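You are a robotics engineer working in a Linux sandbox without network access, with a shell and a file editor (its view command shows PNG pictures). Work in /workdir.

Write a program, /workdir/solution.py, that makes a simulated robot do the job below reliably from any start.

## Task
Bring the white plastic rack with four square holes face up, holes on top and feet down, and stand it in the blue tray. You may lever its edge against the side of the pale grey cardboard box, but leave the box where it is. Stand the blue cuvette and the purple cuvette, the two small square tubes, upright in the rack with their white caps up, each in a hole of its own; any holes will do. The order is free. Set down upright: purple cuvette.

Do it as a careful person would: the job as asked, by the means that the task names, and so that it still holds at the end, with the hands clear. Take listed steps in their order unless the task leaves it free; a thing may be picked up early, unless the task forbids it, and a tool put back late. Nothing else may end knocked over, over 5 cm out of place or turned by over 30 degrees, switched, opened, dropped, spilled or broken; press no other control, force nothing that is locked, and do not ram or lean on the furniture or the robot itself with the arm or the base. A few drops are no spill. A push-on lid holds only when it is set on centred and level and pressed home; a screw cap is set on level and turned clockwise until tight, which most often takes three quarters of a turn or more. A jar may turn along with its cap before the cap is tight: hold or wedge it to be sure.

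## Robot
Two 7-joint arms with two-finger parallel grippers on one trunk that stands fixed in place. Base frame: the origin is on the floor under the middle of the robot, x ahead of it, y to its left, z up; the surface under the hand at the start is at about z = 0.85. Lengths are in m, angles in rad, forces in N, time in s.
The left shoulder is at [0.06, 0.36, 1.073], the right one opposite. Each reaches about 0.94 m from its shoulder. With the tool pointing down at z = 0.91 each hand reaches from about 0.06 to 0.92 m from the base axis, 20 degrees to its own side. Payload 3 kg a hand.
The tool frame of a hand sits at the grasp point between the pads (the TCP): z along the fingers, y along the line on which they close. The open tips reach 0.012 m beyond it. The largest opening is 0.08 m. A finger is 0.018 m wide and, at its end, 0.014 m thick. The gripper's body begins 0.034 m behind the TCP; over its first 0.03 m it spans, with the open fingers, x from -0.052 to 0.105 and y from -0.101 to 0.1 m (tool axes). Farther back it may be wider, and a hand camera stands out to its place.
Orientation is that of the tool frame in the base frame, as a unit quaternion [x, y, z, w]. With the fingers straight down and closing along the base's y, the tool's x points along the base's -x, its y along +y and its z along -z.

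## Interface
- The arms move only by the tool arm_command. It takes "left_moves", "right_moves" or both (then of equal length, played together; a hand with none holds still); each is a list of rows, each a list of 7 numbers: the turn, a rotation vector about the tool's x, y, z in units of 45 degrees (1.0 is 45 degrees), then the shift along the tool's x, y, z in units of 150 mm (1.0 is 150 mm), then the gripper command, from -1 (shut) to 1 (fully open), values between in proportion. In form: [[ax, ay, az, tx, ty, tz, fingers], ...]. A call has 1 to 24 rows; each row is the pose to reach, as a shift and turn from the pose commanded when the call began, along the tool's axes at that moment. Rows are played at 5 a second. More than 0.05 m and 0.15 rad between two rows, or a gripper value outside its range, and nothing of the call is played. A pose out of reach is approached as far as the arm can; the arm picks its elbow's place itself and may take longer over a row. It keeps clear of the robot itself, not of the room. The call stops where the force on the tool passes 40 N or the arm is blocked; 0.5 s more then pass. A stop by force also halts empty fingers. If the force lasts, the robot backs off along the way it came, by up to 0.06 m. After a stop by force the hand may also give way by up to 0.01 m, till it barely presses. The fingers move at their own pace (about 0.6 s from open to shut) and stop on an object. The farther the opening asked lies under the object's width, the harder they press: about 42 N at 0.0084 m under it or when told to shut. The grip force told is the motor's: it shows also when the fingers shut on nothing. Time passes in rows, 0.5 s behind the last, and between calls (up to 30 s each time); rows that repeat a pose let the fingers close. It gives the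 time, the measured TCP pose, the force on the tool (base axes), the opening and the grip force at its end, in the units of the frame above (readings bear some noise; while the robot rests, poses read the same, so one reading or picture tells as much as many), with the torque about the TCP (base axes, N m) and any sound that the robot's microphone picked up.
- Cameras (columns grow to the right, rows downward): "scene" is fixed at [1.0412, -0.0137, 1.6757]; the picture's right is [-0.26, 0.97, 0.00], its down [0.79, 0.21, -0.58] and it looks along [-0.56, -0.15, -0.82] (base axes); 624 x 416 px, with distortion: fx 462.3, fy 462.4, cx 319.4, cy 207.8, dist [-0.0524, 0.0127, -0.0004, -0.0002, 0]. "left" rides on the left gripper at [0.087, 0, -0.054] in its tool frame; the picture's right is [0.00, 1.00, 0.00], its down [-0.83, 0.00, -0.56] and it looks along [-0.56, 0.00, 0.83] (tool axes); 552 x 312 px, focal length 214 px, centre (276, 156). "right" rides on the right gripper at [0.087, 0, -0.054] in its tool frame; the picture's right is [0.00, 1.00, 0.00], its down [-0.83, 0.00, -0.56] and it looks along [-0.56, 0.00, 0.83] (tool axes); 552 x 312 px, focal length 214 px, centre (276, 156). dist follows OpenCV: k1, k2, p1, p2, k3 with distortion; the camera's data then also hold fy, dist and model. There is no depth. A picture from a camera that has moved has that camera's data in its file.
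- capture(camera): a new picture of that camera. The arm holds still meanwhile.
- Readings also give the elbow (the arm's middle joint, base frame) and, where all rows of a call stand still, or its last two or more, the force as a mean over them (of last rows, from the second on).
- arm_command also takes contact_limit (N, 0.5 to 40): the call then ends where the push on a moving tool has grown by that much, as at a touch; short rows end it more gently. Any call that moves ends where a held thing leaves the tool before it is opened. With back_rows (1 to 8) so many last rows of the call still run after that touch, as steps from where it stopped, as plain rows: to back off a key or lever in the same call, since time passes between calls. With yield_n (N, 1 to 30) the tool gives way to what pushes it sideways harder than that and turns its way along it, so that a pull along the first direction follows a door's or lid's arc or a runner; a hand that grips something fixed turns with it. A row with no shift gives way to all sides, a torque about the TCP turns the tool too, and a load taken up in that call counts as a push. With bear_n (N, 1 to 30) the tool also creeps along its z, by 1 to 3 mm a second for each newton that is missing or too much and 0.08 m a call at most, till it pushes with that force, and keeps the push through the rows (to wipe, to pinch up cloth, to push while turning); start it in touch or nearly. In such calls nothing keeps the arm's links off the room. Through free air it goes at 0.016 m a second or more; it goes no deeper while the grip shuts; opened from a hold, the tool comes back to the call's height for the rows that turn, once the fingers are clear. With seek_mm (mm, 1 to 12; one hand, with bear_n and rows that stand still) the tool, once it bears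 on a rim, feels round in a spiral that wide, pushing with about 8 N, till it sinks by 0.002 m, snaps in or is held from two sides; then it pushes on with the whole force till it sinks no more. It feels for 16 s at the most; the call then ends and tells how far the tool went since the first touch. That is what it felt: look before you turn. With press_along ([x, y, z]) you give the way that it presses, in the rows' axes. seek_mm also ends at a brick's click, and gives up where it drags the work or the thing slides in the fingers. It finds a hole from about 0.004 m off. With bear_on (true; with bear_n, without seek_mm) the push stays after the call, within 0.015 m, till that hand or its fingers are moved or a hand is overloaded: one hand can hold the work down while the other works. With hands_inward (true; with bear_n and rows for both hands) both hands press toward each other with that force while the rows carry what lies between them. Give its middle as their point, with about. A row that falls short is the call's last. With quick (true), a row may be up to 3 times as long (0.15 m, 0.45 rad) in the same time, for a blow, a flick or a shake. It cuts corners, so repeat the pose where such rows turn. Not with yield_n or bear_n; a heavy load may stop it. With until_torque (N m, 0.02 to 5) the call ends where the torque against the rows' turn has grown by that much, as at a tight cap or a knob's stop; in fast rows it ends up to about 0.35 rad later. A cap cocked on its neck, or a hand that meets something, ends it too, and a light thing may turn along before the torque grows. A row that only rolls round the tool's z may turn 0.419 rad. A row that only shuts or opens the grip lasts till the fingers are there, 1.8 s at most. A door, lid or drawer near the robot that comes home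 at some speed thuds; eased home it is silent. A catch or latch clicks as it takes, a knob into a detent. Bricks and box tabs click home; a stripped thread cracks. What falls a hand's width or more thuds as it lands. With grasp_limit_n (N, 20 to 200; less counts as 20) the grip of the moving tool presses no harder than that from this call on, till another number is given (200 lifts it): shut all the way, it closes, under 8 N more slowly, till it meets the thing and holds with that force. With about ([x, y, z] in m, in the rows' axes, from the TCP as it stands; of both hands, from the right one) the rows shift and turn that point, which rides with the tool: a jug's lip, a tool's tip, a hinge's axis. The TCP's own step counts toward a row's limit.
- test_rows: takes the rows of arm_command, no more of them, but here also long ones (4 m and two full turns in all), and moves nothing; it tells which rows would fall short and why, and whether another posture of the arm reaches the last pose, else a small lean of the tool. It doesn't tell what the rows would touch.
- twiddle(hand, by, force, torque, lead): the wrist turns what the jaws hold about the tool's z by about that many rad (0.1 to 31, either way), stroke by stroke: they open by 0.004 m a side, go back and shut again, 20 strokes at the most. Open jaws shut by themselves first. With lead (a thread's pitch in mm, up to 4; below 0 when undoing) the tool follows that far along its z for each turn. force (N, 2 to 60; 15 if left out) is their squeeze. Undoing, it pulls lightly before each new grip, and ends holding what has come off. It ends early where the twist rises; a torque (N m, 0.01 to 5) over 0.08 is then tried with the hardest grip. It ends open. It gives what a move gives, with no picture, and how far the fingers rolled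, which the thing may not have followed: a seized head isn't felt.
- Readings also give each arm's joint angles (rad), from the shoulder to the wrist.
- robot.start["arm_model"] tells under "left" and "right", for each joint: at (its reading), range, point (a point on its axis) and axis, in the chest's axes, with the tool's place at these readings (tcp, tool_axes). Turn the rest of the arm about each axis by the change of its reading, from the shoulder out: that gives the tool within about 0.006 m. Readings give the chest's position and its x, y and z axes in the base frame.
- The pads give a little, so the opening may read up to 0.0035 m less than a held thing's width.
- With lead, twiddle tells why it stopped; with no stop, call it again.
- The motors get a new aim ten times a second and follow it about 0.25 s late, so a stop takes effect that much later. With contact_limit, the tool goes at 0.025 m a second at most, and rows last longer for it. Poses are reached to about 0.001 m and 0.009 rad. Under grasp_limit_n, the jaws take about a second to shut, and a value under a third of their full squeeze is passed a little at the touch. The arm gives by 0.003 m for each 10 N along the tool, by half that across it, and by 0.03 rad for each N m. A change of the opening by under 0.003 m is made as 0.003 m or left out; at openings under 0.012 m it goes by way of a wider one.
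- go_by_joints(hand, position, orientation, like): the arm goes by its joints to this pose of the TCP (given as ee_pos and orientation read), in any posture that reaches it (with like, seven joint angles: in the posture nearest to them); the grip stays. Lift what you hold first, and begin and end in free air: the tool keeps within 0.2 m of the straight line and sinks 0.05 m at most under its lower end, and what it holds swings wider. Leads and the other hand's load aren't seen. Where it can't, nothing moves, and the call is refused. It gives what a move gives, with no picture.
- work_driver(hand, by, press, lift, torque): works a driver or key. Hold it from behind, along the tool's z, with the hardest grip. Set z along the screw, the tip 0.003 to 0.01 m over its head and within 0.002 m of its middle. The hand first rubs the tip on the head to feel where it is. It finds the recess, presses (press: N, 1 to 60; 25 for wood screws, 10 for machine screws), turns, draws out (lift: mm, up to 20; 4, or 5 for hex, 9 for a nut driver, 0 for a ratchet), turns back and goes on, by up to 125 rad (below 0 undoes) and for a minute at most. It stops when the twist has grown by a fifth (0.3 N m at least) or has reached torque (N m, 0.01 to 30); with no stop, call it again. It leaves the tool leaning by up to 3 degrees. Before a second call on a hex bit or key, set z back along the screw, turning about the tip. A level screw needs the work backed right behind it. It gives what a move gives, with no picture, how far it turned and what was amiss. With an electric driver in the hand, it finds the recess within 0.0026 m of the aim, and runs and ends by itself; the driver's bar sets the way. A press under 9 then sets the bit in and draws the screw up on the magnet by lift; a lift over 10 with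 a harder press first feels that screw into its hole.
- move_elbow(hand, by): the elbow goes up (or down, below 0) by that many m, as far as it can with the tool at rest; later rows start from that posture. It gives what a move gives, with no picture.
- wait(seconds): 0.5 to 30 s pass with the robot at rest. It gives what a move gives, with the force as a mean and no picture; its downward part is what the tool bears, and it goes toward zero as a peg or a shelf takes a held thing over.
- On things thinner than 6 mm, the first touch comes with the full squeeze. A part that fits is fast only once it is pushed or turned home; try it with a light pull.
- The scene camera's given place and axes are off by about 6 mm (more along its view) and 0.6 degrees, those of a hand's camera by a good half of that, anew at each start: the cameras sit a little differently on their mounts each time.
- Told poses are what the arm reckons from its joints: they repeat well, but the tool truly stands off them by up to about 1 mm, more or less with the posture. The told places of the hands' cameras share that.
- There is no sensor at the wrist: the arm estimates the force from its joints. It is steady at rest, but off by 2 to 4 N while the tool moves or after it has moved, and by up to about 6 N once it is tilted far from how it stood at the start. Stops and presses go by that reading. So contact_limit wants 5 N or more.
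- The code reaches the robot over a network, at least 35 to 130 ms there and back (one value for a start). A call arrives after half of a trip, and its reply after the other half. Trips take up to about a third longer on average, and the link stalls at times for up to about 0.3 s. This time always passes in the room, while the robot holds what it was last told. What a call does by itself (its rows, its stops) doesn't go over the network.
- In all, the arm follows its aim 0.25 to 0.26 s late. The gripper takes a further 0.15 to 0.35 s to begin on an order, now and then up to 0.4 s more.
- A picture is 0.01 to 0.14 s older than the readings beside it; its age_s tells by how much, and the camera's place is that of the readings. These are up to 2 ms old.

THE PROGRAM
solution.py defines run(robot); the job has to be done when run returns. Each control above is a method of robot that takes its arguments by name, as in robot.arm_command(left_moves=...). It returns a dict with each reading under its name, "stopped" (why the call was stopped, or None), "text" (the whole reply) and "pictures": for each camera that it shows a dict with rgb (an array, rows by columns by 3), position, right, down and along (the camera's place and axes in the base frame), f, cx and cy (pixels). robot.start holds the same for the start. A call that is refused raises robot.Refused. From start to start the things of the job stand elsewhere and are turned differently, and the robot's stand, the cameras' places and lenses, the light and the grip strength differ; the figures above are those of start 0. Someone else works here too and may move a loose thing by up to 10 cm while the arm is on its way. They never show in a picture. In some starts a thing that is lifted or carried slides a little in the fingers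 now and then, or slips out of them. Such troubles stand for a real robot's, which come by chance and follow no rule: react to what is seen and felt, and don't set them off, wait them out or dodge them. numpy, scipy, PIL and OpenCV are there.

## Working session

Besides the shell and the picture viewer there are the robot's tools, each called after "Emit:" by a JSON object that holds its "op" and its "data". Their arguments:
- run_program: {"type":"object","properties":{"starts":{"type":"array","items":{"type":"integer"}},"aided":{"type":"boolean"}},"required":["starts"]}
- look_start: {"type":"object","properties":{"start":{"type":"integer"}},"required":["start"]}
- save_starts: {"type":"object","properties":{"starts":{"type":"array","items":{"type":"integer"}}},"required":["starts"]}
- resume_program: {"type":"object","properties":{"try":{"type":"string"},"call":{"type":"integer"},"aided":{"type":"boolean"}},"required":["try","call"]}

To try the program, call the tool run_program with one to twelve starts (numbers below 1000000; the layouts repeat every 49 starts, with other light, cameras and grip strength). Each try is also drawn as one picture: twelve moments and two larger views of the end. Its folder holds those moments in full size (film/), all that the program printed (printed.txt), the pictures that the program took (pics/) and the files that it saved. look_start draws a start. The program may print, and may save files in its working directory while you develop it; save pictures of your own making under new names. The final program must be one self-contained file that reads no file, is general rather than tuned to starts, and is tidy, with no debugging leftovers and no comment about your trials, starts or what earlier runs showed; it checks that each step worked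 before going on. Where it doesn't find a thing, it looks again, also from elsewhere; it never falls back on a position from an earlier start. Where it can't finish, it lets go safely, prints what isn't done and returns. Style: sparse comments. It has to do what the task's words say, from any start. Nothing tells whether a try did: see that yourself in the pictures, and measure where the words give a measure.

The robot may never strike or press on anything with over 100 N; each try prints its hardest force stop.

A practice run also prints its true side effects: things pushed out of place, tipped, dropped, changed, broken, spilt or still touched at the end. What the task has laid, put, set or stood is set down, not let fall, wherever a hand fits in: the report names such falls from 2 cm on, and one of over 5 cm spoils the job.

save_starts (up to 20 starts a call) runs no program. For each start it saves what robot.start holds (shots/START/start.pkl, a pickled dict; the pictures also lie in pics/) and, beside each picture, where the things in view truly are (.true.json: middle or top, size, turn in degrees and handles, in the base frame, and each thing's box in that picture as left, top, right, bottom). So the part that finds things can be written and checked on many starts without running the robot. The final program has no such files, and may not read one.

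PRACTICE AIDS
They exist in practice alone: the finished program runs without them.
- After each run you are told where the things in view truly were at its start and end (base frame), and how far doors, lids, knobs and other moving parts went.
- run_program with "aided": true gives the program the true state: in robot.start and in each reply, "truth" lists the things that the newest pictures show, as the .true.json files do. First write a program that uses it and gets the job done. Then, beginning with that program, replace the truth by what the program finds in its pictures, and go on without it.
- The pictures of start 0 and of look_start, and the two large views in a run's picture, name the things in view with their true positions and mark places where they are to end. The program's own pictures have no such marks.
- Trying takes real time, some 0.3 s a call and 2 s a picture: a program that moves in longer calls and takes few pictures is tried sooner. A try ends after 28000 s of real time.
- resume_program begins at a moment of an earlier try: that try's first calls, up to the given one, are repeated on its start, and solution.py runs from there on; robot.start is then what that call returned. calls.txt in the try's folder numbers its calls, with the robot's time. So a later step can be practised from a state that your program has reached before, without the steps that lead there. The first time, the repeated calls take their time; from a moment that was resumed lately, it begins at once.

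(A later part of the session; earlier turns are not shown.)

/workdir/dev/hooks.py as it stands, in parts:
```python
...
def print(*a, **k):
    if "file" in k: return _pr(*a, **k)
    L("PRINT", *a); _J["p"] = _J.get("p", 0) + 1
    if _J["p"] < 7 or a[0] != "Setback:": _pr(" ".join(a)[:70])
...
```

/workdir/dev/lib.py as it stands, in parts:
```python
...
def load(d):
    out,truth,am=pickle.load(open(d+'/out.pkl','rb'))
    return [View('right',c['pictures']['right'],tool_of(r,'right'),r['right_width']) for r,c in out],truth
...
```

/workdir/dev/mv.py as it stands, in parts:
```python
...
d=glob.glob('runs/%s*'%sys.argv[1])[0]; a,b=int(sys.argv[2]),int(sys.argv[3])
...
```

Emit:
{"op": "run_program", "data": {"starts": [98,99,100,101,102,103,104,105,106,107,108,109]}}

```text
start 98: the program ran to its end; ended at 412 s after 273 calls; force stops 0; side effects: none; picture: runs/025_start98/film.png
truly, at the start (base frame, m): cuvette rack middle [0.698, -0.2, 0.923], turned 180.0 degrees; coupon tray top [0.657, -0.015, 0.854], turned 175.0 degrees; blue cuvette middle [0.51, -0.124, 0.856], turned 180.0 degrees; purple cuvette middle [0.53, -0.244, 0.856], turned 180.0 degrees; blue specimen tray middle [0.657, -0.015, 0.858], turned 175.0 degrees; box of spare lamps middle [0.8, -0.2, 0.91], turned -90.0 degrees
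truly, at the end (base frame, m): cuvette rack middle [0.658, -0.015, 0.864], turned -5.0 degrees; coupon tray top [0.657, -0.015, 0.854], turned 175.0 degrees; blue cuvette middle [0.674, -0.014, 0.883], turned 175.0 degrees; purple cuvette middle [0.608, -0.01, 0.883], turned -5.0 degrees
truly, parts that move: prism spectrometer telescope turns from 0 (shut) to 70 (open) degrees: 0 at the start, 0 to 0 on the way, 0 at the end; corner counter second cupboard door turns from 0 (shut) to 105 (open) degrees: 0 at the start, 0 to 0 on the way, 0 at the end
Setback: the purple is not seen where it was
Setback: the purple has left the fingers
Setback: the purple has left the fingers
Setback: the purple has left the fingers
Done: the rack stands in the tray with both cuvettes in it.

start 99: the program ran to its end; ended at 421 s after 279 calls; force stops 0; side effects: none; picture: runs/025_start99/film.png
truly, at the start (base frame, m): cuvette rack middle [0.698, -0.2, 0.923], turned 180.0 degrees; coupon tray top [0.593, 0.009, 0.854], turned 167.0 degrees; blue cuvette middle [0.51, -0.124, 0.856], turned 180.0 degrees; purple cuvette middle [0.53, -0.244, 0.856], turned 180.0 degrees; prism spectrometer telescope middle [0.731, 0.29, 1.041], turned to 0.0 degrees (shut 0.0, open 70.0); blue specimen tray middle [0.593, 0.009, 0.858], turned 167.0 degrees
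truly, at the end (base frame, m): cuvette rack middle [0.576, -0.001, 0.864], turned -13.0 degrees; coupon tray top [0.593, 0.011, 0.854], turned 166.0 degrees; blue cuvette middle [0.626, -0.011, 0.883], turned -102.0 degrees; purple cuvette middle [0.56, 0.004, 0.883], turned -102.0 degrees
truly, parts that move: prism spectrometer telescope turns from 0 (shut) to 70 (open) degrees: 0 at the start, 0 to 0 on the way, 0 at the end
Setback: the blue is not seen where it was
Setback: the purple has left the fingers
Done: the rack stands in the tray with both cuvettes in it.

start 100: the program ran to its end; ended at 271 s after 184 calls; force stops 0; side effects: none; picture: runs/025_start100/film.png
truly, at the start (base frame, m): cuvette rack middle [0.698, -0.2, 0.923], turned 180.0 degrees; coupon tray top [0.477, 0.014, 0.854], turned 1.0 degrees; blue cuvette middle [0.51, -0.124, 0.856], turned 180.0 degrees; purple cuvette middle [0.53, -0.244, 0.856], turned 180.0 degrees; blue specimen tray middle [0.477, 0.014, 0.858], turned 1.0 degrees; box of spare lamps middle [0.8, -0.2, 0.91], turned -90.0 degrees
truly, at the end (base frame, m): cuvette rack middle [0.476, 0.014, 0.864], turned -179.0 degrees; coupon tray top [0.477, 0.014, 0.854], turned 1.0 degrees; blue cuvette middle [0.492, 0.015, 0.883], turned -179.0 degrees; purple cuvette middle [0.425, 0.012, 0.883], turned 91.0 degrees
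truly, parts that move: prism spectrometer telescope turns from 0 (shut) to 70 (open) degrees: 0 at the start, 0 to 0 on the way, 0 at the end; corner counter second cupboard door turns from 0 (shut) to 105 (open) degrees: 0 at the start, 0 to 0 on the way, 0 at the end
Setback: the fingers did not close squarely on the blue
Done: the rack stands in the tray with both cuvettes in it.

start 101: the program ran to its end; ended at 290 s after 192 calls; force stops 0; side effects: none; picture: runs/025_start101/film.png
truly, at the start (base frame, m): cuvette rack middle [0.698, -0.2, 0.923], turned 180.0 degrees; coupon tray top [0.555, 0.009, 0.854], turned 175.0 degrees; blue cuvette middle [0.51, -0.124, 0.856], turned -180.0 degrees; purple cuvette middle [0.53, -0.244, 0.856], turned -180.0 degrees; prism spectrometer telescope middle [0.731, 0.29, 1.041], turned to 0.0 degrees (shut 0.0, open 70.0); spectrometer cover middle [0.855, 0.297, 0.997], its own corners [[1.054, 0.551, 0.906], [0.666, 0.385, 0.854], [0.567, 0.115, 0.85], [1.15, 0.215, 0.85]], 42% lying open; blue specimen tray middle [0.555, 0.009, 0.858], turned 175.0 degrees; prism spectrometer middle [0.968, 0.305, 0.99], turned -180.0 degrees; box of spare lamps middle [0.8, -0.2, 0.91], turned -90.0 degrees
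truly, at the end (base frame, m): cuvette rack middle [0.555, 0.01, 0.864], turned 175.0 degrees; coupon tray top [0.555, 0.009, 0.854], turned 175.0 degrees; blue cuvette middle [0.503, 0.014, 0.883], turned 174.0 degrees; purple cuvette middle [0.571, 0.009, 0.883], turned 85.0 degrees
truly, parts that move: prism spectrometer telescope turns from 0 (shut) to 70 (open) degrees: 0 at the start, 0 to 0 on the way, 0 at the end
Setback: the fingers did not close squarely on the blue
Done: the rack stands in the tray with both cuvettes in it.

start 102: the program ran to its end; ended at 258 s after 186 calls; force stops 0; side effects: none; picture: runs/025_start102/film.png
truly, at the start (base frame, m): cuvette rack middle [0.698, -0.2, 0.923], turned 180.0 degrees; coupon tray top [0.618, 0.017, 0.854], turned 1.0 degrees; blue cuvette middle [0.51, -0.124, 0.856], turned 180.0 degrees; purple cuvette middle [0.53, -0.244, 0.856], turned 180.0 degrees; prism spectrometer telescope middle [0.731, 0.29, 1.041], turned to 0.0 degrees (shut 0.0, open 70.0); spectrometer cover middle [0.856, 0.297, 0.997], its own corners [[1.055, 0.551, 0.906], [0.666, 0.385, 0.854], [0.567, 0.114, 0.85], [1.15, 0.215, 0.85]], 42% lying open; blue specimen tray middle [0.618, 0.017, 0.858], turned 1.0 degrees; prism spectrometer middle [0.968, 0.305, 0.99], turned 180.0 degrees; box of spare lamps middle [0.8, -0.2, 0.91], turned -90.0 degrees
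truly, at the end (base frame, m): cuvette rack middle [0.619, 0.002, 0.864], turned -179.0 degrees; coupon tray top [0.618, 0.017, 0.854], turned 1.0 degrees; blue cuvette middle [0.567, 0.0, 0.883], turned -178.0 degrees; purple cuvette middle [0.672, 0.003, 0.883], turned 1.0 degrees
truly, parts that move: prism spectrometer telescope turns from 0 (shut) to 70 (open) degrees: 0 at the start, 0 to 0 on the way, 0 at the end
Setback: the blue is not seen where it was
Done: the rack stands in the tray with both cuvettes in it.

start 103: the program ran to its end; ended at 238 s after 171 calls; force stops 0; side effects: none; picture: runs/025_start103/film.png
truly, at the start (base frame, m): cuvette rack middle [0.694, -0.193, 0.922], turned 180.0 degrees; coupon tray top [0.623, 0.016, 0.854], turned -9.0 degrees; blue cuvette middle [0.51, -0.124, 0.856], turned -180.0 degrees; purple cuvette middle [0.53, -0.244, 0.856], turned -180.0 degrees; prism spectrometer telescope middle [0.731, 0.29, 1.041], turned to 0.0 degrees (shut 0.0, open 70.0); blue specimen tray middle [0.623, 0.016, 0.858], turned -9.0 degrees; spectrometer cover middle [0.855, 0.297, 0.997], its own corners [[1.055, 0.551, 0.906], [0.666, 0.385, 0.854], [0.567, 0.115, 0.85], [1.15, 0.215, 0.85]], 42% lying open
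truly, at the end (base frame, m): cuvette rack middle [0.624, 0.016, 0.864], turned 171.0 degrees; coupon tray top [0.623, 0.016, 0.854], turned -9.0 degrees; blue cuvette middle [0.674, 0.01, 0.883], turned 171.0 degrees; purple cuvette middle [0.607, 0.019, 0.883], turned 171.0 degrees
truly, parts that move: prism spectrometer telescope turns from 0 (shut) to 70 (open) degrees: 0 at the start, 0 to 0 on the way, 0 at the end
Done: the rack stands in the tray with both cuvettes in it.

start 104: the program ran to its end; ended at 273 s after 182 calls; force stops 0; side effects: none; picture: runs/025_start104/film.png
truly, at the start (base frame, m): cuvette rack middle [0.698, -0.2, 0.923], turned 180.0 degrees; coupon tray top [0.729, 0.003, 0.854], turned 165.0 degrees; blue cuvette middle [0.51, -0.124, 0.856], turned -180.0 degrees; purple cuvette middle [0.53, -0.244, 0.856], turned -180.0 degrees; prism spectrometer telescope middle [0.731, 0.29, 1.041], turned to 0.0 degrees (shut 0.0, open 70.0); spectrometer cover middle [0.855, 0.297, 0.997], its own corners [[1.054, 0.551, 0.906], [0.666, 0.385, 0.854], [0.567, 0.115, 0.85], [1.15, 0.215, 0.85]], 42% lying open; blue specimen tray middle [0.729, 0.003, 0.858], turned 165.0 degrees; prism spectrometer middle [0.968, 0.305, 0.99], turned -180.0 degrees
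truly, at the end (base frame, m): cuvette rack middle [0.73, 0.003, 0.864], turned -15.0 degrees; coupon tray top [0.729, 0.003, 0.854], turned 165.0 degrees; blue cuvette middle [0.681, 0.016, 0.883], turned 75.0 degrees; purple cuvette middle [0.716, 0.007, 0.883], turned -15.0 degrees
truly, parts that move: prism spectrometer telescope turns from 0 (shut) to 70 (open) degrees: 0 at the start, 0 to 0 on the way, 0 at the end
Done: the rack stands in the tray with both cuvettes in it.

start 105: the program ran to its end; ended at 344 s after 230 calls; force stops 0; side effects: none; picture: runs/025_start105/film.png
truly, at the start (base frame, m): cuvette rack middle [0.713, -0.318, 0.86], turned 158.0 degrees; coupon tray top [0.609, -0.069, 0.854], turned 90.0 degrees; blue cuvette middle [0.51, -0.124, 0.856], turned -180.0 degrees; purple cuvette middle [0.53, -0.244, 0.856], turned -180.0 degrees; prism spectrometer telescope middle [0.731, 0.29, 1.041], turned to 0.0 degrees (shut 0.0, open 70.0); spectrometer cover middle [0.855, 0.297, 0.997], its own corners [[1.054, 0.551, 0.906], [0.666, 0.385, 0.854], [0.567, 0.115, 0.85], [1.15, 0.215, 0.85]], 42% lying open; blue specimen tray middle [0.609, -0.069, 0.858], turned 90.0 degrees
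truly, at the end (base frame, m): cuvette rack middle [0.61, -0.071, 0.864], turned -90.0 degrees; coupon tray top [0.609, -0.069, 0.854], turned 90.0 degrees; blue cuvette middle [0.61, -0.02, 0.883], turned 90.0 degrees; purple cuvette middle [0.609, -0.122, 0.883], turned 89.0 degrees
truly, parts that move: prism spectrometer telescope turns from 0 (shut) to 70 (open) degrees: 0 at the start, 0 to 0 on the way, 0 at the end
Setback: the cuvettes have not been seen in the rack
Done: the rack stands in the tray with both cuvettes in it.

start 106: the program ran to its end; ended at 249 s after 168 calls; force stops 0; side effects: none; picture: runs/025_start106/film.png
truly, at the start (base frame, m): cuvette rack middle [0.698, -0.25, 0.923], turned 180.0 degrees; coupon tray top [0.68, -0.05, 0.854], turned 167.0 degrees; blue cuvette middle [0.51, -0.174, 0.856], turned -180.0 degrees; purple cuvette middle [0.53, -0.294, 0.856], turned -180.0 degrees; prism spectrometer telescope middle [0.731, 0.24, 1.041], turned to 0.0 degrees (shut 0.0, open 70.0); blue specimen tray middle [0.68, -0.05, 0.858], turned 167.0 degrees
truly, at the end (base frame, m): cuvette rack middle [0.68, -0.049, 0.864], turned -13.0 degrees; coupon tray top [0.68, -0.05, 0.854], turned 167.0 degrees; blue cuvette middle [0.697, -0.053, 0.883], turned 77.0 degrees; purple cuvette middle [0.631, -0.038, 0.883], turned 77.0 degrees
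truly, parts that move: prism spectrometer telescope turns from 0 (shut) to 70 (open) degrees: 0 at the start, 0 to 0 on the way, 0 at the end; corner counter second cupboard door turns from 0 (shut) to 105 (open) degrees: 0 at the start, 0 to 0 on the way, 0 at the end
Done: the rack stands in the tray with both cuvettes in it.

start 107: the program ran to its end; ended at 484 s after 325 calls; force stops 1, the hardest at 40 N; side effects: none; picture: runs/025_start107/film.png
truly, at the start (base frame, m): cuvette rack middle [0.648, -0.25, 0.923], turned 180.0 degrees; coupon tray top [0.457, -0.044, 0.854], turned 169.0 degrees; blue cuvette middle [0.46, -0.174, 0.856], turned -180.0 degrees; purple cuvette middle [0.48, -0.294, 0.856], turned -180.0 degrees; blue specimen tray middle [0.457, -0.044, 0.858], turned 169.0 degrees; prism spectrometer telescope middle [0.681, 0.24, 1.041], turned to 0.0 degrees (shut 0.0, open 70.0); spectrometer cover middle [0.805, 0.247, 0.997], its own corners [[1.004, 0.501, 0.906], [0.616, 0.335, 0.854], [0.517, 0.065, 0.85], [1.1, 0.165, 0.85]], 42% lying open; box of spare lamps middle [0.75, -0.25, 0.91], turned -90.0 degrees
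truly, at the end (base frame, m): cuvette rack middle [0.456, -0.044, 0.864], turned 169.0 degrees; coupon tray top [0.457, -0.044, 0.854], turned 169.0 degrees; blue cuvette middle [0.405, -0.034, 0.883], turned -102.0 degrees; purple cuvette middle [0.471, -0.047, 0.883], turned -12.0 degrees
truly, parts that move: prism spectrometer telescope turns from 0 (shut) to 70 (open) degrees: 0 at the start, 0 to 0 on the way, 0 at the end
Setback: the blue has left the fingers
Setback: the purple has left the fingers
Setback: the blue is not seen where it was
Setback: the blue has left the fingers
Done: the rack stands in the tray with both cuvettes in it.

start 108: the program ran to its end; ended at 249 s after 173 calls; force stops 0; side effects: none; picture: runs/025_start108/film.png
truly, at the start (base frame, m): cuvette rack middle [0.748, -0.25, 0.923], turned 180.0 degrees; coupon tray top [0.519, -0.007, 0.854], turned 84.0 degrees; blue cuvette middle [0.56, -0.174, 0.856], turned -180.0 degrees; purple cuvette middle [0.58, -0.294, 0.856], turned -180.0 degrees; prism spectrometer telescope middle [0.781, 0.24, 1.041], turned to 0.0 degrees (shut 0.0, open 70.0); spectrometer cover middle [0.905, 0.247, 0.997], its own corners [[1.104, 0.501, 0.906], [0.716, 0.335, 0.854], [0.617, 0.065, 0.85], [1.2, 0.165, 0.85]], 42% lying open; blue specimen tray middle [0.519, -0.007, 0.858], turned 84.0 degrees
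truly, at the end (base frame, m): cuvette rack middle [0.519, -0.008, 0.864], turned -96.0 degrees; coupon tray top [0.519, -0.007, 0.854], turned 84.0 degrees; blue cuvette middle [0.517, -0.025, 0.883], turned 175.0 degrees; purple cuvette middle [0.524, 0.043, 0.883], turned 85.0 degrees
truly, parts that move: prism spectrometer telescope turns from 0 (shut) to 70 (open) degrees: 0 at the start, 0 to 0 on the way, 0 at the end
Done: the rack stands in the tray with both cuvettes in it.

start 109: the program ran to its end; ended at 329 s after 209 calls; force stops 0; side effects: none; picture: runs/025_start109/film.png
truly, at the start (base frame, m): cuvette rack middle [0.677, -0.318, 0.86], turned 135.0 degrees; coupon tray top [0.617, -0.067, 0.854], turned -85.0 degrees; blue cuvette middle [0.51, -0.124, 0.856], turned -180.0 degrees; purple cuvette middle [0.53, -0.244, 0.856], turned -180.0 degrees; prism spectrometer telescope middle [0.731, 0.29, 1.041], turned to 0.0 degrees (shut 0.0, open 70.0); blue specimen tray middle [0.617, -0.067, 0.858], turned -85.0 degrees; spectrometer cover middle [0.855, 0.297, 0.997], its own corners [[1.054, 0.551, 0.906], [0.666, 0.385, 0.854], [0.567, 0.115, 0.85], [1.15, 0.215, 0.85]], 42% lying open; box of spare lamps middle [0.801, -0.2, 0.91], turned -90.0 degrees
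truly, at the end (base frame, m): cuvette rack middle [0.604, -0.071, 0.864], turned -85.0 degrees; coupon tray top [0.617, -0.067, 0.854], turned -85.0 degrees; blue cuvette middle [0.605, -0.087, 0.883], turned 5.0 degrees; purple cuvette middle [0.599, -0.02, 0.883], turned 95.0 degrees
truly, parts that move: prism spectrometer telescope turns from 0 (shut) to 70 (open) degrees: 0 at the start, 0 to 0 on the way, 0 at the end
Done: the rack stands in the tray with both cuvettes in it.
```

```bash
cd /workdir; grep -l leant runs/025*/log.txt; grep -n -i "stopped\|force on\|passed 40\|blocked" runs/025_start107/log.txt | cut -c1-260 | head; echo; grep -n -B7 -A1 "PRINT Setback" runs/025_start107/log.txt | cut -c1-230
```

```text
18:  56.5 c041    arm_command right {'contact_limit': 6} z0.8708 e1.28 w0.0318 20.1 [0.6, 0.2, 0.0] ["stopped in row 11 (right hand): the force on the tool changed by as much as was asked; the commanded pose now lies on the row's line, as far along as the tool
32:  98.3 c067    arm_command right {'contact_limit': 6} z0.8875 e1.37 w0.0119 20.1 [0.1, -0.1, 0.4] ["stopped in row 5 (right hand): the force on the tool changed by as much as was asked; the commanded pose now lies on the row's line, as far along as the tool
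55: 160.4 c109    arm_command right {} z0.9456 e1.34 w0.0000 14.7 [-0.2, 0.3, -2.0] ['stopped in row 3 (right hand): the held thing left the tool; the commanded pose is now the measured one']
69: 199.6 c136    arm_command right {'contact_limit': 6} z0.8966 e1.33 w0.0123 19.7 [-0.5, 2.2, 0.5] ["stopped in row 24 (right hand): the force on the tool changed by as much as was asked; the commanded pose now lies on the row's line, as far along as the too
75: 222.8 c150    arm_command right {'grasp_limit_n': 28} z0.8852 e1.39 w0.0119 19.9 [-0.1, -0.8, -1.3] ['stops so far: 1, the hardest at 40 N', 'stopped in row 1 (right hand): the force on the tool passed its limit at 40 N (the readings are from after the sto
93: 241.3 c165    arm_command right {'contact_limit': 6} z0.8925 e1.37 w0.0119 20.1 [0.8, -0.1, -0.8] ['stops so far: 1, the hardest at 40 N', "stopped in row 21 (right hand): the force on the tool changed by as much as was asked; the commanded pose now lies o
124: 292.7 c199    arm_command right {'contact_limit': 6} z0.8629 e1.37 w0.0115 20.7 [-1.0, -1.2, 1.2] ['stops so far: 1, the hardest at 40 N', "stopped in row 21 (right hand): the force on the tool changed by as much as was asked; the commanded pose now lies 
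157: 344.5 c233    arm_command right {} z0.9629 e1.36 w0.0000 16.3 [-0.1, 0.1, -1.5] ['stops so far: 1, the hardest at 40 N', 'stopped in row 5 (right hand): the held thing left the tool; the commanded pose is now the measured one']
184: 383.0 c262    arm_command right {'contact_limit': 6} z0.8646 e1.38 w0.0514 19.9 [0.7, -1.4, -0.7] ['stops so far: 1, the hardest at 40 N', "stopped in row 23 (right hand): the force on the tool changed by as much as was asked; the commanded pose now lies 
208: 420.6 c284    arm_command right {'contact_limit': 6} z0.8965 e1.34 w0.0123 20.1 [-0.7, 1.3, -1.5] ['stops so far: 1, the hardest at 40 N', "stopped in row 24 (right hand): the force on the tool changed by as much as was asked; the commanded pose now lies 

38- 114.3 c076 seek blue 1v (498.9 -174.8 856.5|x -0.49 -0.87 -0.00 z -0.00 -0.00 1.00) q0.94/52 
39- 114.3 c077 plan_pick right blue at (498.9 -174.8 856.5|x -0.49 -0.87 -0.00 z -0.00 -0.00 1.00) tool (488.1 -194.0 865.9|x -0.44 -0.79 -0.42 z 0.21 0.37 -0.91) grip (-16.1 0.0 17.9|x 0.91 -0.00 -0.42 z -0.42 0.00 -0.91) open 0.
40- 116.7 c079 refit blue d[-0.4  0.1 -0. ] r[-0.   0.   0.2] q0.71/52 
41- 116.7 c080    arm_command right {'contact_limit': 9} z0.8655 e1.38 w0.0308 0.1 [-0.2, -2.5, -0.6] []
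42- 119.8 c081    arm_command right {'grasp_limit_n': 28} z0.8655 e1.38 w0.0123 20.6 [-0.6, -1.6, -1.0] []
43- 123.2 c083 in_hand blue (-16.4 0.0 17.0|x 0.90 0.00 -0.43 z -0.43 0.00 -0.90) d[-0.4  0.  -0.4] r[0.1 0.6 0.1] q0.95/77 
44- 123.2 c084 plan_place right bench (549.6 -220.0 876.0|x 0.00 -0.00 1.00 z -0.87 0.50 0.00) tool (542.4 -215.8 933.2|x 0.37 -0.21 0.90 z 0.78 -0.45 -0.43) top 0.933 
45: 129.7 c086 PRINT Setback: the blue has left the fingers
46- 143.4 c098 seek blue 3v (611.7 -235.8 856.3|x 1.00 0.03 0.00 z -0.00 0.00 1.00) q0.89/172 
--
49- 143.4 c099 plan_pick right purple at (479.2 -294.7 856.5|x -0.01 1.00 0.00 z 0.00 -0.00 1.00) tool (479.0 -272.6 865.9|x -0.00 0.91 -0.42 z 0.00 -0.42 -0.91) grip (-16.1 -0.0 17.8|x 0.91 0.00 -0.42 z -0.42 0.00 -0.91) open 0.0
50- 152.8 c102 refit purple d[-0.8 -3.1 -1. ] r[ 0.  -0.3 -2.5] q0.79/52 
51- 153.9 c104    arm_command right {'contact_limit': 9} z0.8649 e1.32 w0.0311 0.0 [-1.1, 1.9, 0.9] []
52- 157.0 c105    arm_command right {'grasp_limit_n': 28} z0.8649 e1.32 w0.0126 20.3 [-1.1, 1.3, 0.4] []
53- 160.4 c107 in_hand purple (-15.7 -0.1 18.4|x 0.88 -0.00 -0.47 z -0.47 -0.00 -0.88) d[ 0.3 -0.1  0.7] r[-0.   3.3 -0. ] q0.90/72 
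54- 160.4 c108 plan_place right bench (489.6 -310.0 876.0|x 0.00 -0.00 1.00 z -0.50 0.87 0.00) tool (485.0 -302.4 933.5|x 0.24 -0.41 0.88 z 0.44 -0.76 -0.47) top 0.964 
55- 160.4 c109    arm_command right {} z0.9456 e1.34 w0.0000 14.7 [-0.2, 0.3, -2.0] ['stopped in row 3 (right hand): the held thing left the tool; the commanded pose is now the measured one']
56: 161.9 c109 PRINT Setback: the purple has left the fingers
57- 174.2 c120 seek purple 3v (460.4 -306.3 856.5|x -0.63 0.78 0.00 z 0.00 -0.00 1.00) q0.93/172 
--
129- 302.2 c203    arm_command right {} z0.9197 e1.39 w0.0504 0.1 [0.7, -1.0, -2.1] ['stops so far: 1, the hardest at 40 N']
130- 303.9 c204 refit blue d[-0.5  1.2  0. ] r[0.  0.  1.1] q0.83/52 
131- 303.9 c205 plan_pick right blue at (519.1 -308.8 856.4|x -0.02 1.00 0.00 z 0.00 -0.00 1.00) tool (518.7 -286.7 865.9|x -0.02 0.91 -0.42 z 0.01 -0.42 -0.91) grip (-16.0 0.0 17.9|x 0.91 0.00 -0.42 z -0.42 0.00 -0.91) open 0.031
132- 303.9 c206    arm_command right {} z0.9894 e1.40 w0.0304 0.0 [-0.6, -0.7, -1.4] ['stops so far: 1, the hardest at 40 N']
133- 309.1 c207    arm_command right {} z0.9156 e1.36 w0.0304 0.0 [-1.8, -0.5, -0.3] ['stops so far: 1, the hardest at 40 N']
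134- 311.8 c208 refit blue d[ 0.6 -1.8  0.1] r[ 0.  -0.  -0.8] q0.49/52 
135- 311.8 c208 seek blue 1v (520.3 -310.4 856.4|x -0.03 1.00 0.00 z -0.00 -0.00 1.00) q0.49/52 
136: 311.8 c208 PRINT Setback: the blue is not seen where it was
137- 311.8 c209    arm_command right {} z0.9512 e1.36 w0.0304 0.1 [-0.3, -1.3, -0.5] ['stops so far: 1, the hardest at 40 N']
--
151- 339.3 c227    arm_command right {} z0.8652 e1.32 w0.0308 0.1 [-0.7, -0.3, -0.9] ['stops so far: 1, the hardest at 40 N']
152- 340.2 c228    arm_command right {} z0.8660 e1.32 w0.0308 0.1 [-1.3, 0.1, -1.4] ['stops so far: 1, the hardest at 40 N']
153- 341.0 c229    arm_command right {'grasp_limit_n': 28} z0.8660 e1.32 w0.0123 20.4 [-1.3, 0.1, -1.4] ['stops so far: 1, the hardest at 40 N']
154- 342.9 c230    arm_command right {} z0.9009 e1.34 w0.0123 19.8 [-0.6, 0.1, -2.1] ['stops so far: 1, the hardest at 40 N']
155- 344.5 c231 in_hand blue (-15.6 -0.3 17.5|x 0.90 -0.01 -0.43 z -0.43 0.00 -0.90) d[-0.  -0.3 -0.2] r[-0.1  0.5 -0.4] q0.51/92 
156- 344.5 c232 plan_place right bench (519.6 -310.0 876.0|x 0.00 -0.00 1.00 z -0.50 0.87 0.00) tool (514.6 -302.3 932.6|x 0.21 -0.37 0.90 z 0.45 -0.78 -0.43) top 0.963 
157- 344.5 c233    arm_command right {} z0.9629 e1.36 w0.0000 16.3 [-0.1, 0.1, -1.5] ['stops so far: 1, the hardest at 40 N', 'stopped in row 5 (right hand): the held thing left the tool; the commanded pose is now the measured one
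158: 346.4 c233 PRINT Setback: the blue has left the fingers
159- 346.4 c234    arm_command right {} z0.9998 e1.36 w0.0311 0.0 [0.2, -0.9, -1.8] ['stops so far: 1, the hardest at 40 N']
```

```bash
cd /workdir; cat dev/mv.py; cat dev/show.py | head -50
```

```text
import pickle,sys,numpy as np,glob
from scipy.spatial.transform import Rotation as Ro
np.set_printoptions(precision=2,suppress=True,linewidth=200)
d=glob.glob('runs/%s*'%sys.argv[1])[0]; a,b=int(sys.argv[2]),int(sys.argv[3])
for n,k,kw,o,short in pickle.load(open(d+'/moves.pkl','rb')):
    if a<=n<=b:
        h='left' if 'left_moves' in kw or kw.get('hand')=='left' else 'right'
        R=Ro.from_quat(o[h+'_orientation']).as_matrix()
        print(n,k[:5],h[0],len(kw.get(h+'_moves',[])),np.array(o[h+'_ee_pos']),'x',R[:,0],'z',R[:,2],'q',np.array(o[h+'_joint angles']),'e',np.array(o[h+'_elbow']),'SHORT'*short,(o['stopped'] or '')[:30])
# show.py out run n[,x0,y0,x1,y1,scale] ... : pictures of a run by call number, with the believed poses drawn
exec(open('/workdir/dev/lib.py').read())
def views_of(run):
    dump,am=pickle.load(open(f'/workdir/runs/{run}/dump.pkl','rb')); return {d['n']:d for d in dump},am
def view_of(d):
    t=d['told']; return View(d['hand'],dict(rgb=d['rgb'],right=t[:3,0],down=t[:3,1],along=t[:3,2],position=t[:3,3],f=d.get('f',214.0),cx=276,cy=156),d['tool'],d['width'])
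if __name__=='__main__':
    out=sys.argv[1]; ims=[]; cols=int(sys.argv[2]); run=None
    for a in sys.argv[3:]:
        if 'start' in a: run=a; D,_=views_of(run); continue
        mark=a.endswith('m'); p=[float(x) for x in a.rstrip('m').split(',')]; d=D[int(p[0])]; S=int(p[5]) if len(p)>5 else 1
        v=view_of(d); th=dict(d['pose']); 
        if d['hand'] in d['held']: n,g=d['held'][d['hand']][:2]; th[n]=d['tool']@g
        im=draw(v,v.told@d['mount'][d['hand']],th if mark else {},S)
        if len(p)>1: im=im[int(p[2])*S:int(p[4])*S,int(p[1])*S:int(p[3])*S]
        im=im.copy(); cv2.putText(im,f"{run[4:]} {int(p[0])}",(2,12),0,0.45,(0,255,255),1); ims.append(im)
    h=max(i.shape[0] for i in ims); w=max(i.shape[1] for i in ims); rows=-(-len(ims)//cols)
    M=np.zeros((rows*h,cols*w,3),np.uint8)
    for k,i in enumerate(ims): M[k//cols*h:k//cols*h+i.shape[0],k%cols*w:k%cols*w+i.shape[1]]=i
    cv2.imwrite(out,M)
```

```bash
cd /workdir; sed -n 70,112p runs/025_start107/log.txt | sed "s/'stops so far: 1, the hardest at 40 N',\? \?//" | grep -v "\[\]$" | cut -c1-330; python3 dev/mv.py 025_start107 146 153; python3 - <<'E'
import pickle
D,_=pickle.load(open('/workdir/runs/025_start107/dump.pkl','rb')); print([d['n'] for d in D])
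E
```

```text
 205.3 c136 lower -1.4 
 211.4 c141 refit purple d[-0.3 -0.2  0.1] r[0.  0.  0.5] q0.88/52 
 211.4 c142 plan_pick right purple at (489.3 -310.2 876.1|x 0.00 -0.00 1.00 z -0.01 1.00 0.00) tool (489.3 -310.2 885.1|x 1.00 0.01 -0.00 z -0.00 0.00 -1.00) grip (0.0 -0.0 9.0|x -0.00 0.00 -1.00 z -0.00 -1.00 -0.00) open 0.031 
 217.1 c145 refit purple d[-0.6 -0.6  0.1] r[ 0.  -0.   0.5] q0.85/52 
 222.8 c150    arm_command right {'grasp_limit_n': 28} z0.8852 e1.39 w0.0119 19.9 [-0.1, -0.8, -1.3] ['stopped in row 1 (right hand): the force on the tool passed its limit at 40 N (the readings are from after the stop); the commanded pose is now the measured one']
 227.5 c153 in_hand purple (-0.3 0.3 9.9|x 0.00 -0.00 -1.00 z 0.00 -1.00 0.00) d[-0.1  0.3  0.4] r[-0.3  0.   0. ] q0.88/88 
 227.5 c154 plan_place right hole (472.7 -46.1 881.4|x 0.00 0.02 1.00 z 0.20 0.98 -0.02) tool (473.0 -45.7 951.2|x 0.98 -0.20 0.00 z 0.00 -0.02 -1.00) top 0.951 
 231.5 c156 in_hand purple (0.0 0.4 9.1|x 0.01 -0.00 -1.00 z 0.00 -1.00 0.00) d[ 0.3  0.1 -0.8] r[ 0.1 -0.1  0. ] q0.74/88 
 231.5 c156 refit rack d[-1.6 -1.7  0.8] r[1.4 0.3 0.3] q0.96/81 
 234.9 c158 in_hand purple (0.7 0.5 9.0|x -0.00 -0.00 -1.00 z 0.00 -1.00 0.00) d[ 0.7  0.1 -0.1] r[0.1 0.4 0. ] q0.72/88 
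 234.9 c158 refit rack d[-0.1  0.1  0.1] r[-0.  -0.1  0. ] q0.92/59 
 238.5 c162 in_hand purple (0.7 0.3 8.7|x -0.00 -0.00 -1.00 z 0.00 -1.00 0.00) d[-0.  -0.2 -0.2] r[ 0.1  0.1 -0. ] q0.75/88 [1.0s]
 238.5 c162 refit rack d[-0.  -0.1  0.1] r[-0. -0.  0.] q0.93/63 
 241.3 c165    arm_command right {'contact_limit': 6} z0.8925 e1.37 w0.0119 20.1 [0.8, -0.1, -0.8] ["stopped in row 21 (right hand): the force on the tool changed by as much as was asked; the commanded pose now lies on the row's line, as far along as the tool got"]
 246.2 c165 lower 1.6 
 263.6 c179 identify 3v missing [] box:0.83/15 tray:0.97/295 rack:0.89/358 blue:0.87/60 purple:0.79/123 undone ['blue'] 
 263.6 c179 plan_pick right blue at (611.7 -236.3 856.4|x 1.00 0.02 0.00 z -0.00 -0.00 1.00) NONE 
 269.4 c182 plan_pick right blue at (611.7 -236.3 856.4|x 1.00 0.02 0.00 z -0.00 -0.00 1.00) NONE 
 269.4 c183 plan_pick right blue detour at (611.7 -236.3 856.4|x 1.00 0.02 0.00 z -0.00 -0.00 1.00) tool (607.7 -236.3 863.2|x -1.00 -0.02 -0.00 z 0.00 0.00 -1.00) grip (-4.0 0.0 6.8|x -1.00 -0.00 0.00 z -0.00 0.00 -1.00) open 0.031 
 275.0 c186 refit blue d[0.3 0.5 0.1] r[ 0. -0.  1.] q0.94/52 
146 arm_c r 1 [ 0.49 -0.31  0.94] x [1.   0.02 0.  ] z [ 0.  0. -1.] q [ 0.27 -0.13 -0.16  2.6  -0.03  0.67 -3.02] e [ 0.1  -0.36  1.4 ]  
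147 arm_c r 12 [ 0.49 -0.31  0.88] x [1.   0.02 0.  ] z [ 0.  0. -1.] q [ 0.27  0.01 -0.16  2.63  0.01  0.5  -3.05] e [ 0.15 -0.35  1.39]  
148 arm_c r 1 [ 0.49 -0.31  0.89] x [ 1.    0.02 -0.  ] z [-0. -0. -1.] q [ 0.27  0.01 -0.16  2.62 -0.01  0.51 -3.04] e [ 0.14 -0.35  1.39]  
149 arm_c r 1 [ 0.49 -0.31  0.88] x [1.   0.02 0.  ] z [ 0.  0. -1.] q [ 0.27  0.01 -0.16  2.63  0.01  0.5  -3.05] e [ 0.15 -0.35  1.39]  
150 arm_c r 4 [ 0.49 -0.31  0.89] x [1.   0.02 0.  ] z [ 0.  0. -1.] q [ 0.27  0.01 -0.16  2.63  0.01  0.5  -3.05] e [ 0.14 -0.35  1.39]  stopped in row 1 (right hand):
151 arm_c r 4 [ 0.49 -0.31  0.89] x [1.   0.02 0.  ] z [ 0.  0. -1.] q [ 0.27  0.01 -0.16  2.63  0.01  0.5  -3.05] e [ 0.14 -0.35  1.39]  
152 arm_c r 5 [ 0.49 -0.31  0.92] x [1.   0.02 0.  ] z [ 0.  0. -1.] q [ 0.27 -0.09 -0.15  2.62 -0.02  0.61 -3.03] e [ 0.11 -0.36  1.39]  
[6, 9, 13, 16, 20, 23, 26, 32, 36, 40, 46, 54, 59, 63, 65, 72, 76, 79, 83, 92, 95, 98, 102, 107, 114, 117, 120, 124, 129, 133, 135, 141, 145, 153, 156, 158, 162, 173, 176, 179, 186, 192, 196, 198, 204, 208, 214, 217, 220, 224, 231, 237, 240, 243, 249, 255, 258, 261, 267, 270, 275, 280, 283, 289, 292, 298, 301, 305, 316, 319, 322]
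```

```bash
cd /workdir; grep -H "passed its limit" runs/0[12]*/log.txt | sed "s/'stops so far: [0-9]*, the hardest at \([0-9]*\) N',/H\1/; s/(the readings.*//" | cut -c1-220; python3 dev/show.py /tmp/a.png 3 025_start107 145,176,60,376,312,2m 153,176,60,376,312,2 141,176,60,376,312,2m
```

```text
runs/021_start0/log.txt:  58.8 c041    arm_command right {} z0.8682 e1.24 w0.0320 0.0 [0.2, 0.4, -0.1] [H40 'stopped in row 1 (right hand): the force on the tool passed its limit at 40 N 
runs/025_start107/log.txt: 222.8 c150    arm_command right {'grasp_limit_n': 28} z0.8852 e1.39 w0.0119 19.9 [-0.1, -0.8, -1.3] [H40 'stopped in row 1 (right hand): the force on the tool passed its limit at 40 N 
```

View /tmp/a.png

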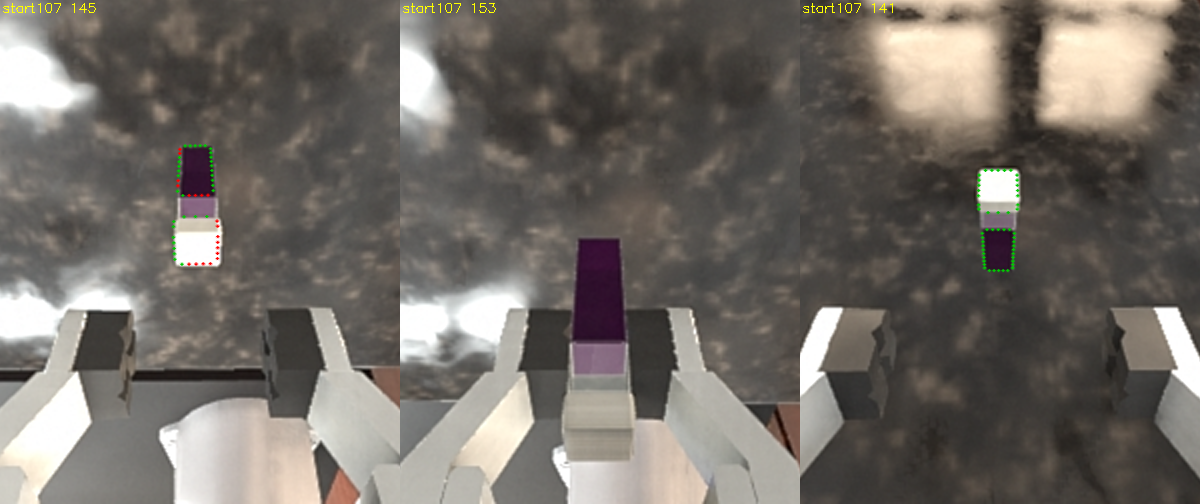

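```bash
cd /workdir; for s in 100 101 105 102; do echo == $s; grep -v "\[\]$" runs/025_start$s/log.txt | grep -B4 -A4 "PRINT Setback" | cut -c1-200; grep -B3 "PRINT Setback: the fingers" runs/025_start$s/log.txt | grep grasp_limit | cut -c1-200; done
```

```text
== 100
  52.5 c039 lower 0.1 
  59.0 c044 refit rack d[0.4 0.  0. ] r[0.  0.1 0.4] q0.89/130 
  59.0 c045 plan_pick right blue at (509.9 -124.5 856.7|x -0.00 1.00 0.00 z -0.00 -0.00 1.00) tool (509.8 -103.3 865.1|x -0.00 0.97 -0.26 z 0.00 -0.26 -0.97) grip (-18.4 -0.0 13.6|x 0.97 0.00 -0.26 z 
  64.2 c047 refit blue d[-0.4  0.7 -0.1] r[ 0.  -0.   0.2] q0.93/52 
  73.0 c051 PRINT Setback: the fingers did not close squarely on the blue
  85.0 c063 seek blue 3v (504.6 -201.1 856.5|x 0.01 1.00 0.00 z 0.00 -0.00 1.00) q0.94/172 
  85.0 c063 identify 3v missing [] box:0.93/43 tray:0.97/253 purple:0.92/162 blue:0.94/172 rack:0.88/292 undone ['purple', 'blue'] [1.1s]
  97.9 c068 plan_pick right blue at (504.6 -201.1 856.5|x 0.01 1.00 0.00 z -0.00 -0.00 1.00) tool (504.8 -179.4 865.6|x 0.01 0.94 -0.34 z -0.00 -0.34 -0.94) grip (-17.3 0.0 15.9|x 0.94 0.00 -0.34 z -0
 103.8 c071 refit blue d[-0.5  0.3 -0.1] r[ 0.  -0.   0.3] q0.88/52 
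  68.9 c050    arm_command right {'grasp_limit_n': 28} z0.8649 e1.31 w0.0000 24.6 [1.2, -0.5, 1.2] []
== 101
  63.5 c045 plan_pick right blue at (510.9 -124.3 856.0|x -0.00 1.00 0.00 z -0.00 -0.00 1.00) tool (510.8 -103.1 865.1|x -0.00 0.97 -0.26 z 0.00 -0.26 -0.97) grip (-18.2 -0.0 14.3|x 0.97 0.00 -0.26 z 
  67.7 c047 refit purple d[ 7.1 -8.3  0.5] r[ 0.1  0.3 49.5] q0.43/38 
  67.7 c047 seek purple 1v (505.7 13.8 882.3|x 0.00 0.00 1.00 z -1.00 0.10 0.00) q0.00/0 
  67.7 c047 refit blue d[-0.6 -0.5  0. ] r[ 0.  -0.   0.2] q0.95/52 
  76.9 c053 PRINT Setback: the fingers did not close squarely on the blue
  89.7 c065 seek blue 3v (426.6 -139.1 856.2|x -0.01 1.00 0.00 z 0.00 -0.00 1.00) q0.88/179 
  89.7 c065 identify 3v missing [] box:0.93/40 tray:0.99/256 purple:0.93/167 blue:0.88/179 rack:0.88/304 undone ['purple', 'blue'] [1.0s]
 102.8 c070 plan_pick right blue at (426.6 -139.1 856.2|x -0.01 1.00 0.00 z 0.00 -0.00 1.00) tool (426.3 -117.8 865.1|x -0.01 0.97 -0.26 z 0.00 -0.26 -0.97) grip (-18.3 0.0 14.1|x 0.97 -0.00 -0.26 z -
 106.7 c072 refit blue d[-0.8 -1.6  0. ] r[ 0.  -0.  -1.1] q0.73/52 
  73.2 c052    arm_command right {'grasp_limit_n': 28} z0.8657 e1.31 w0.0000 22.9 [0.4, 0.2, 1.6] []
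== 105
 305.8 c200 refit rack d[-0.1 -0.3 -0.2] r[ 0.  -0.   0.2] q0.80/101 
 307.6 c203    arm_command right {'contact_limit': 6} z0.8921 e1.31 w0.0120 21.7 [0.9, 0.2, 0.2] ["stopped in row 22 (right hand): the force on the tool changed by as much as was asked; the commanded 
 312.5 c203 lower 0.2 
 325.5 c216 identify 3v missing [] box:0.96/76 tray:0.97/283 rack:0.87/340 blue:0.90/126 purple:0.68/126 undone [] 
 325.5 c216 PRINT Setback: the cuvettes have not been seen in the rack
 336.7 c227 seek purple 3v (609.7 -122.0 883.1|x 0.01 0.01 1.00 z 0.02 1.00 -0.01) q0.60/107 
 336.7 c227 identify 3v missing [] box:0.94/75 tray:0.97/290 rack:0.84/318 blue:0.89/123 purple:0.60/107 undone [] 
 343.8 c230 PRINT Done: the rack stands in the tray with both cuvettes in it.
== 102
  60.0 c044 plan_pick right blue at (509.3 -124.5 856.1|x -0.00 1.00 0.00 z 0.00 -0.00 1.00) tool (509.2 -103.3 865.1|x -0.00 0.97 -0.26 z 0.00 -0.26 -0.97) grip (-18.3 0.0 14.1|x 0.97 -0.00 -0.26 z -
  60.0 c045    move_elbow right {} z0.9233 e1.24 w0.0699 0.2 [-0.5, 1.6, 1.1] ['right hand out of reach, approached as far as the arm can: row 1']
  65.9 c048 refit blue d[ 0.2 -0.   0. ] r[ 0.   0.  -0.1] q0.08/52 
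  65.9 c048 seek blue 1v (553.6 -140.4 875.0|x 0.17 -0.85 -0.50 z -0.78 -0.43 0.46) q0.51/17 
  65.9 c048 PRINT Setback: the blue is not seen where it was
  77.9 c059 seek blue 3v (557.0 -155.6 856.3|x 0.03 1.00 0.00 z -0.00 -0.00 1.00) q0.93/180 
  77.9 c059 identify 3v missing [] box:0.94/45 tray:0.98/205 purple:0.94/172 blue:0.93/180 rack:0.86/301 undone ['purple', 'blue'] [1.0s]
  87.5 c065 plan_pick right blue at (557.0 -155.6 856.3|x 0.03 1.00 0.00 z -0.00 -0.00 1.00) tool (557.6 -132.4 866.2|x -0.02 -0.77 0.64 z -0.02 -0.64 -0.77) grip (11.4 -0.0 22.5|x -0.77 -0.00 -0.64 z
  91.5 c067 refit blue d[0.6 0.1 0. ] r[ 0.  -0.   0.1] q0.93/52 
```

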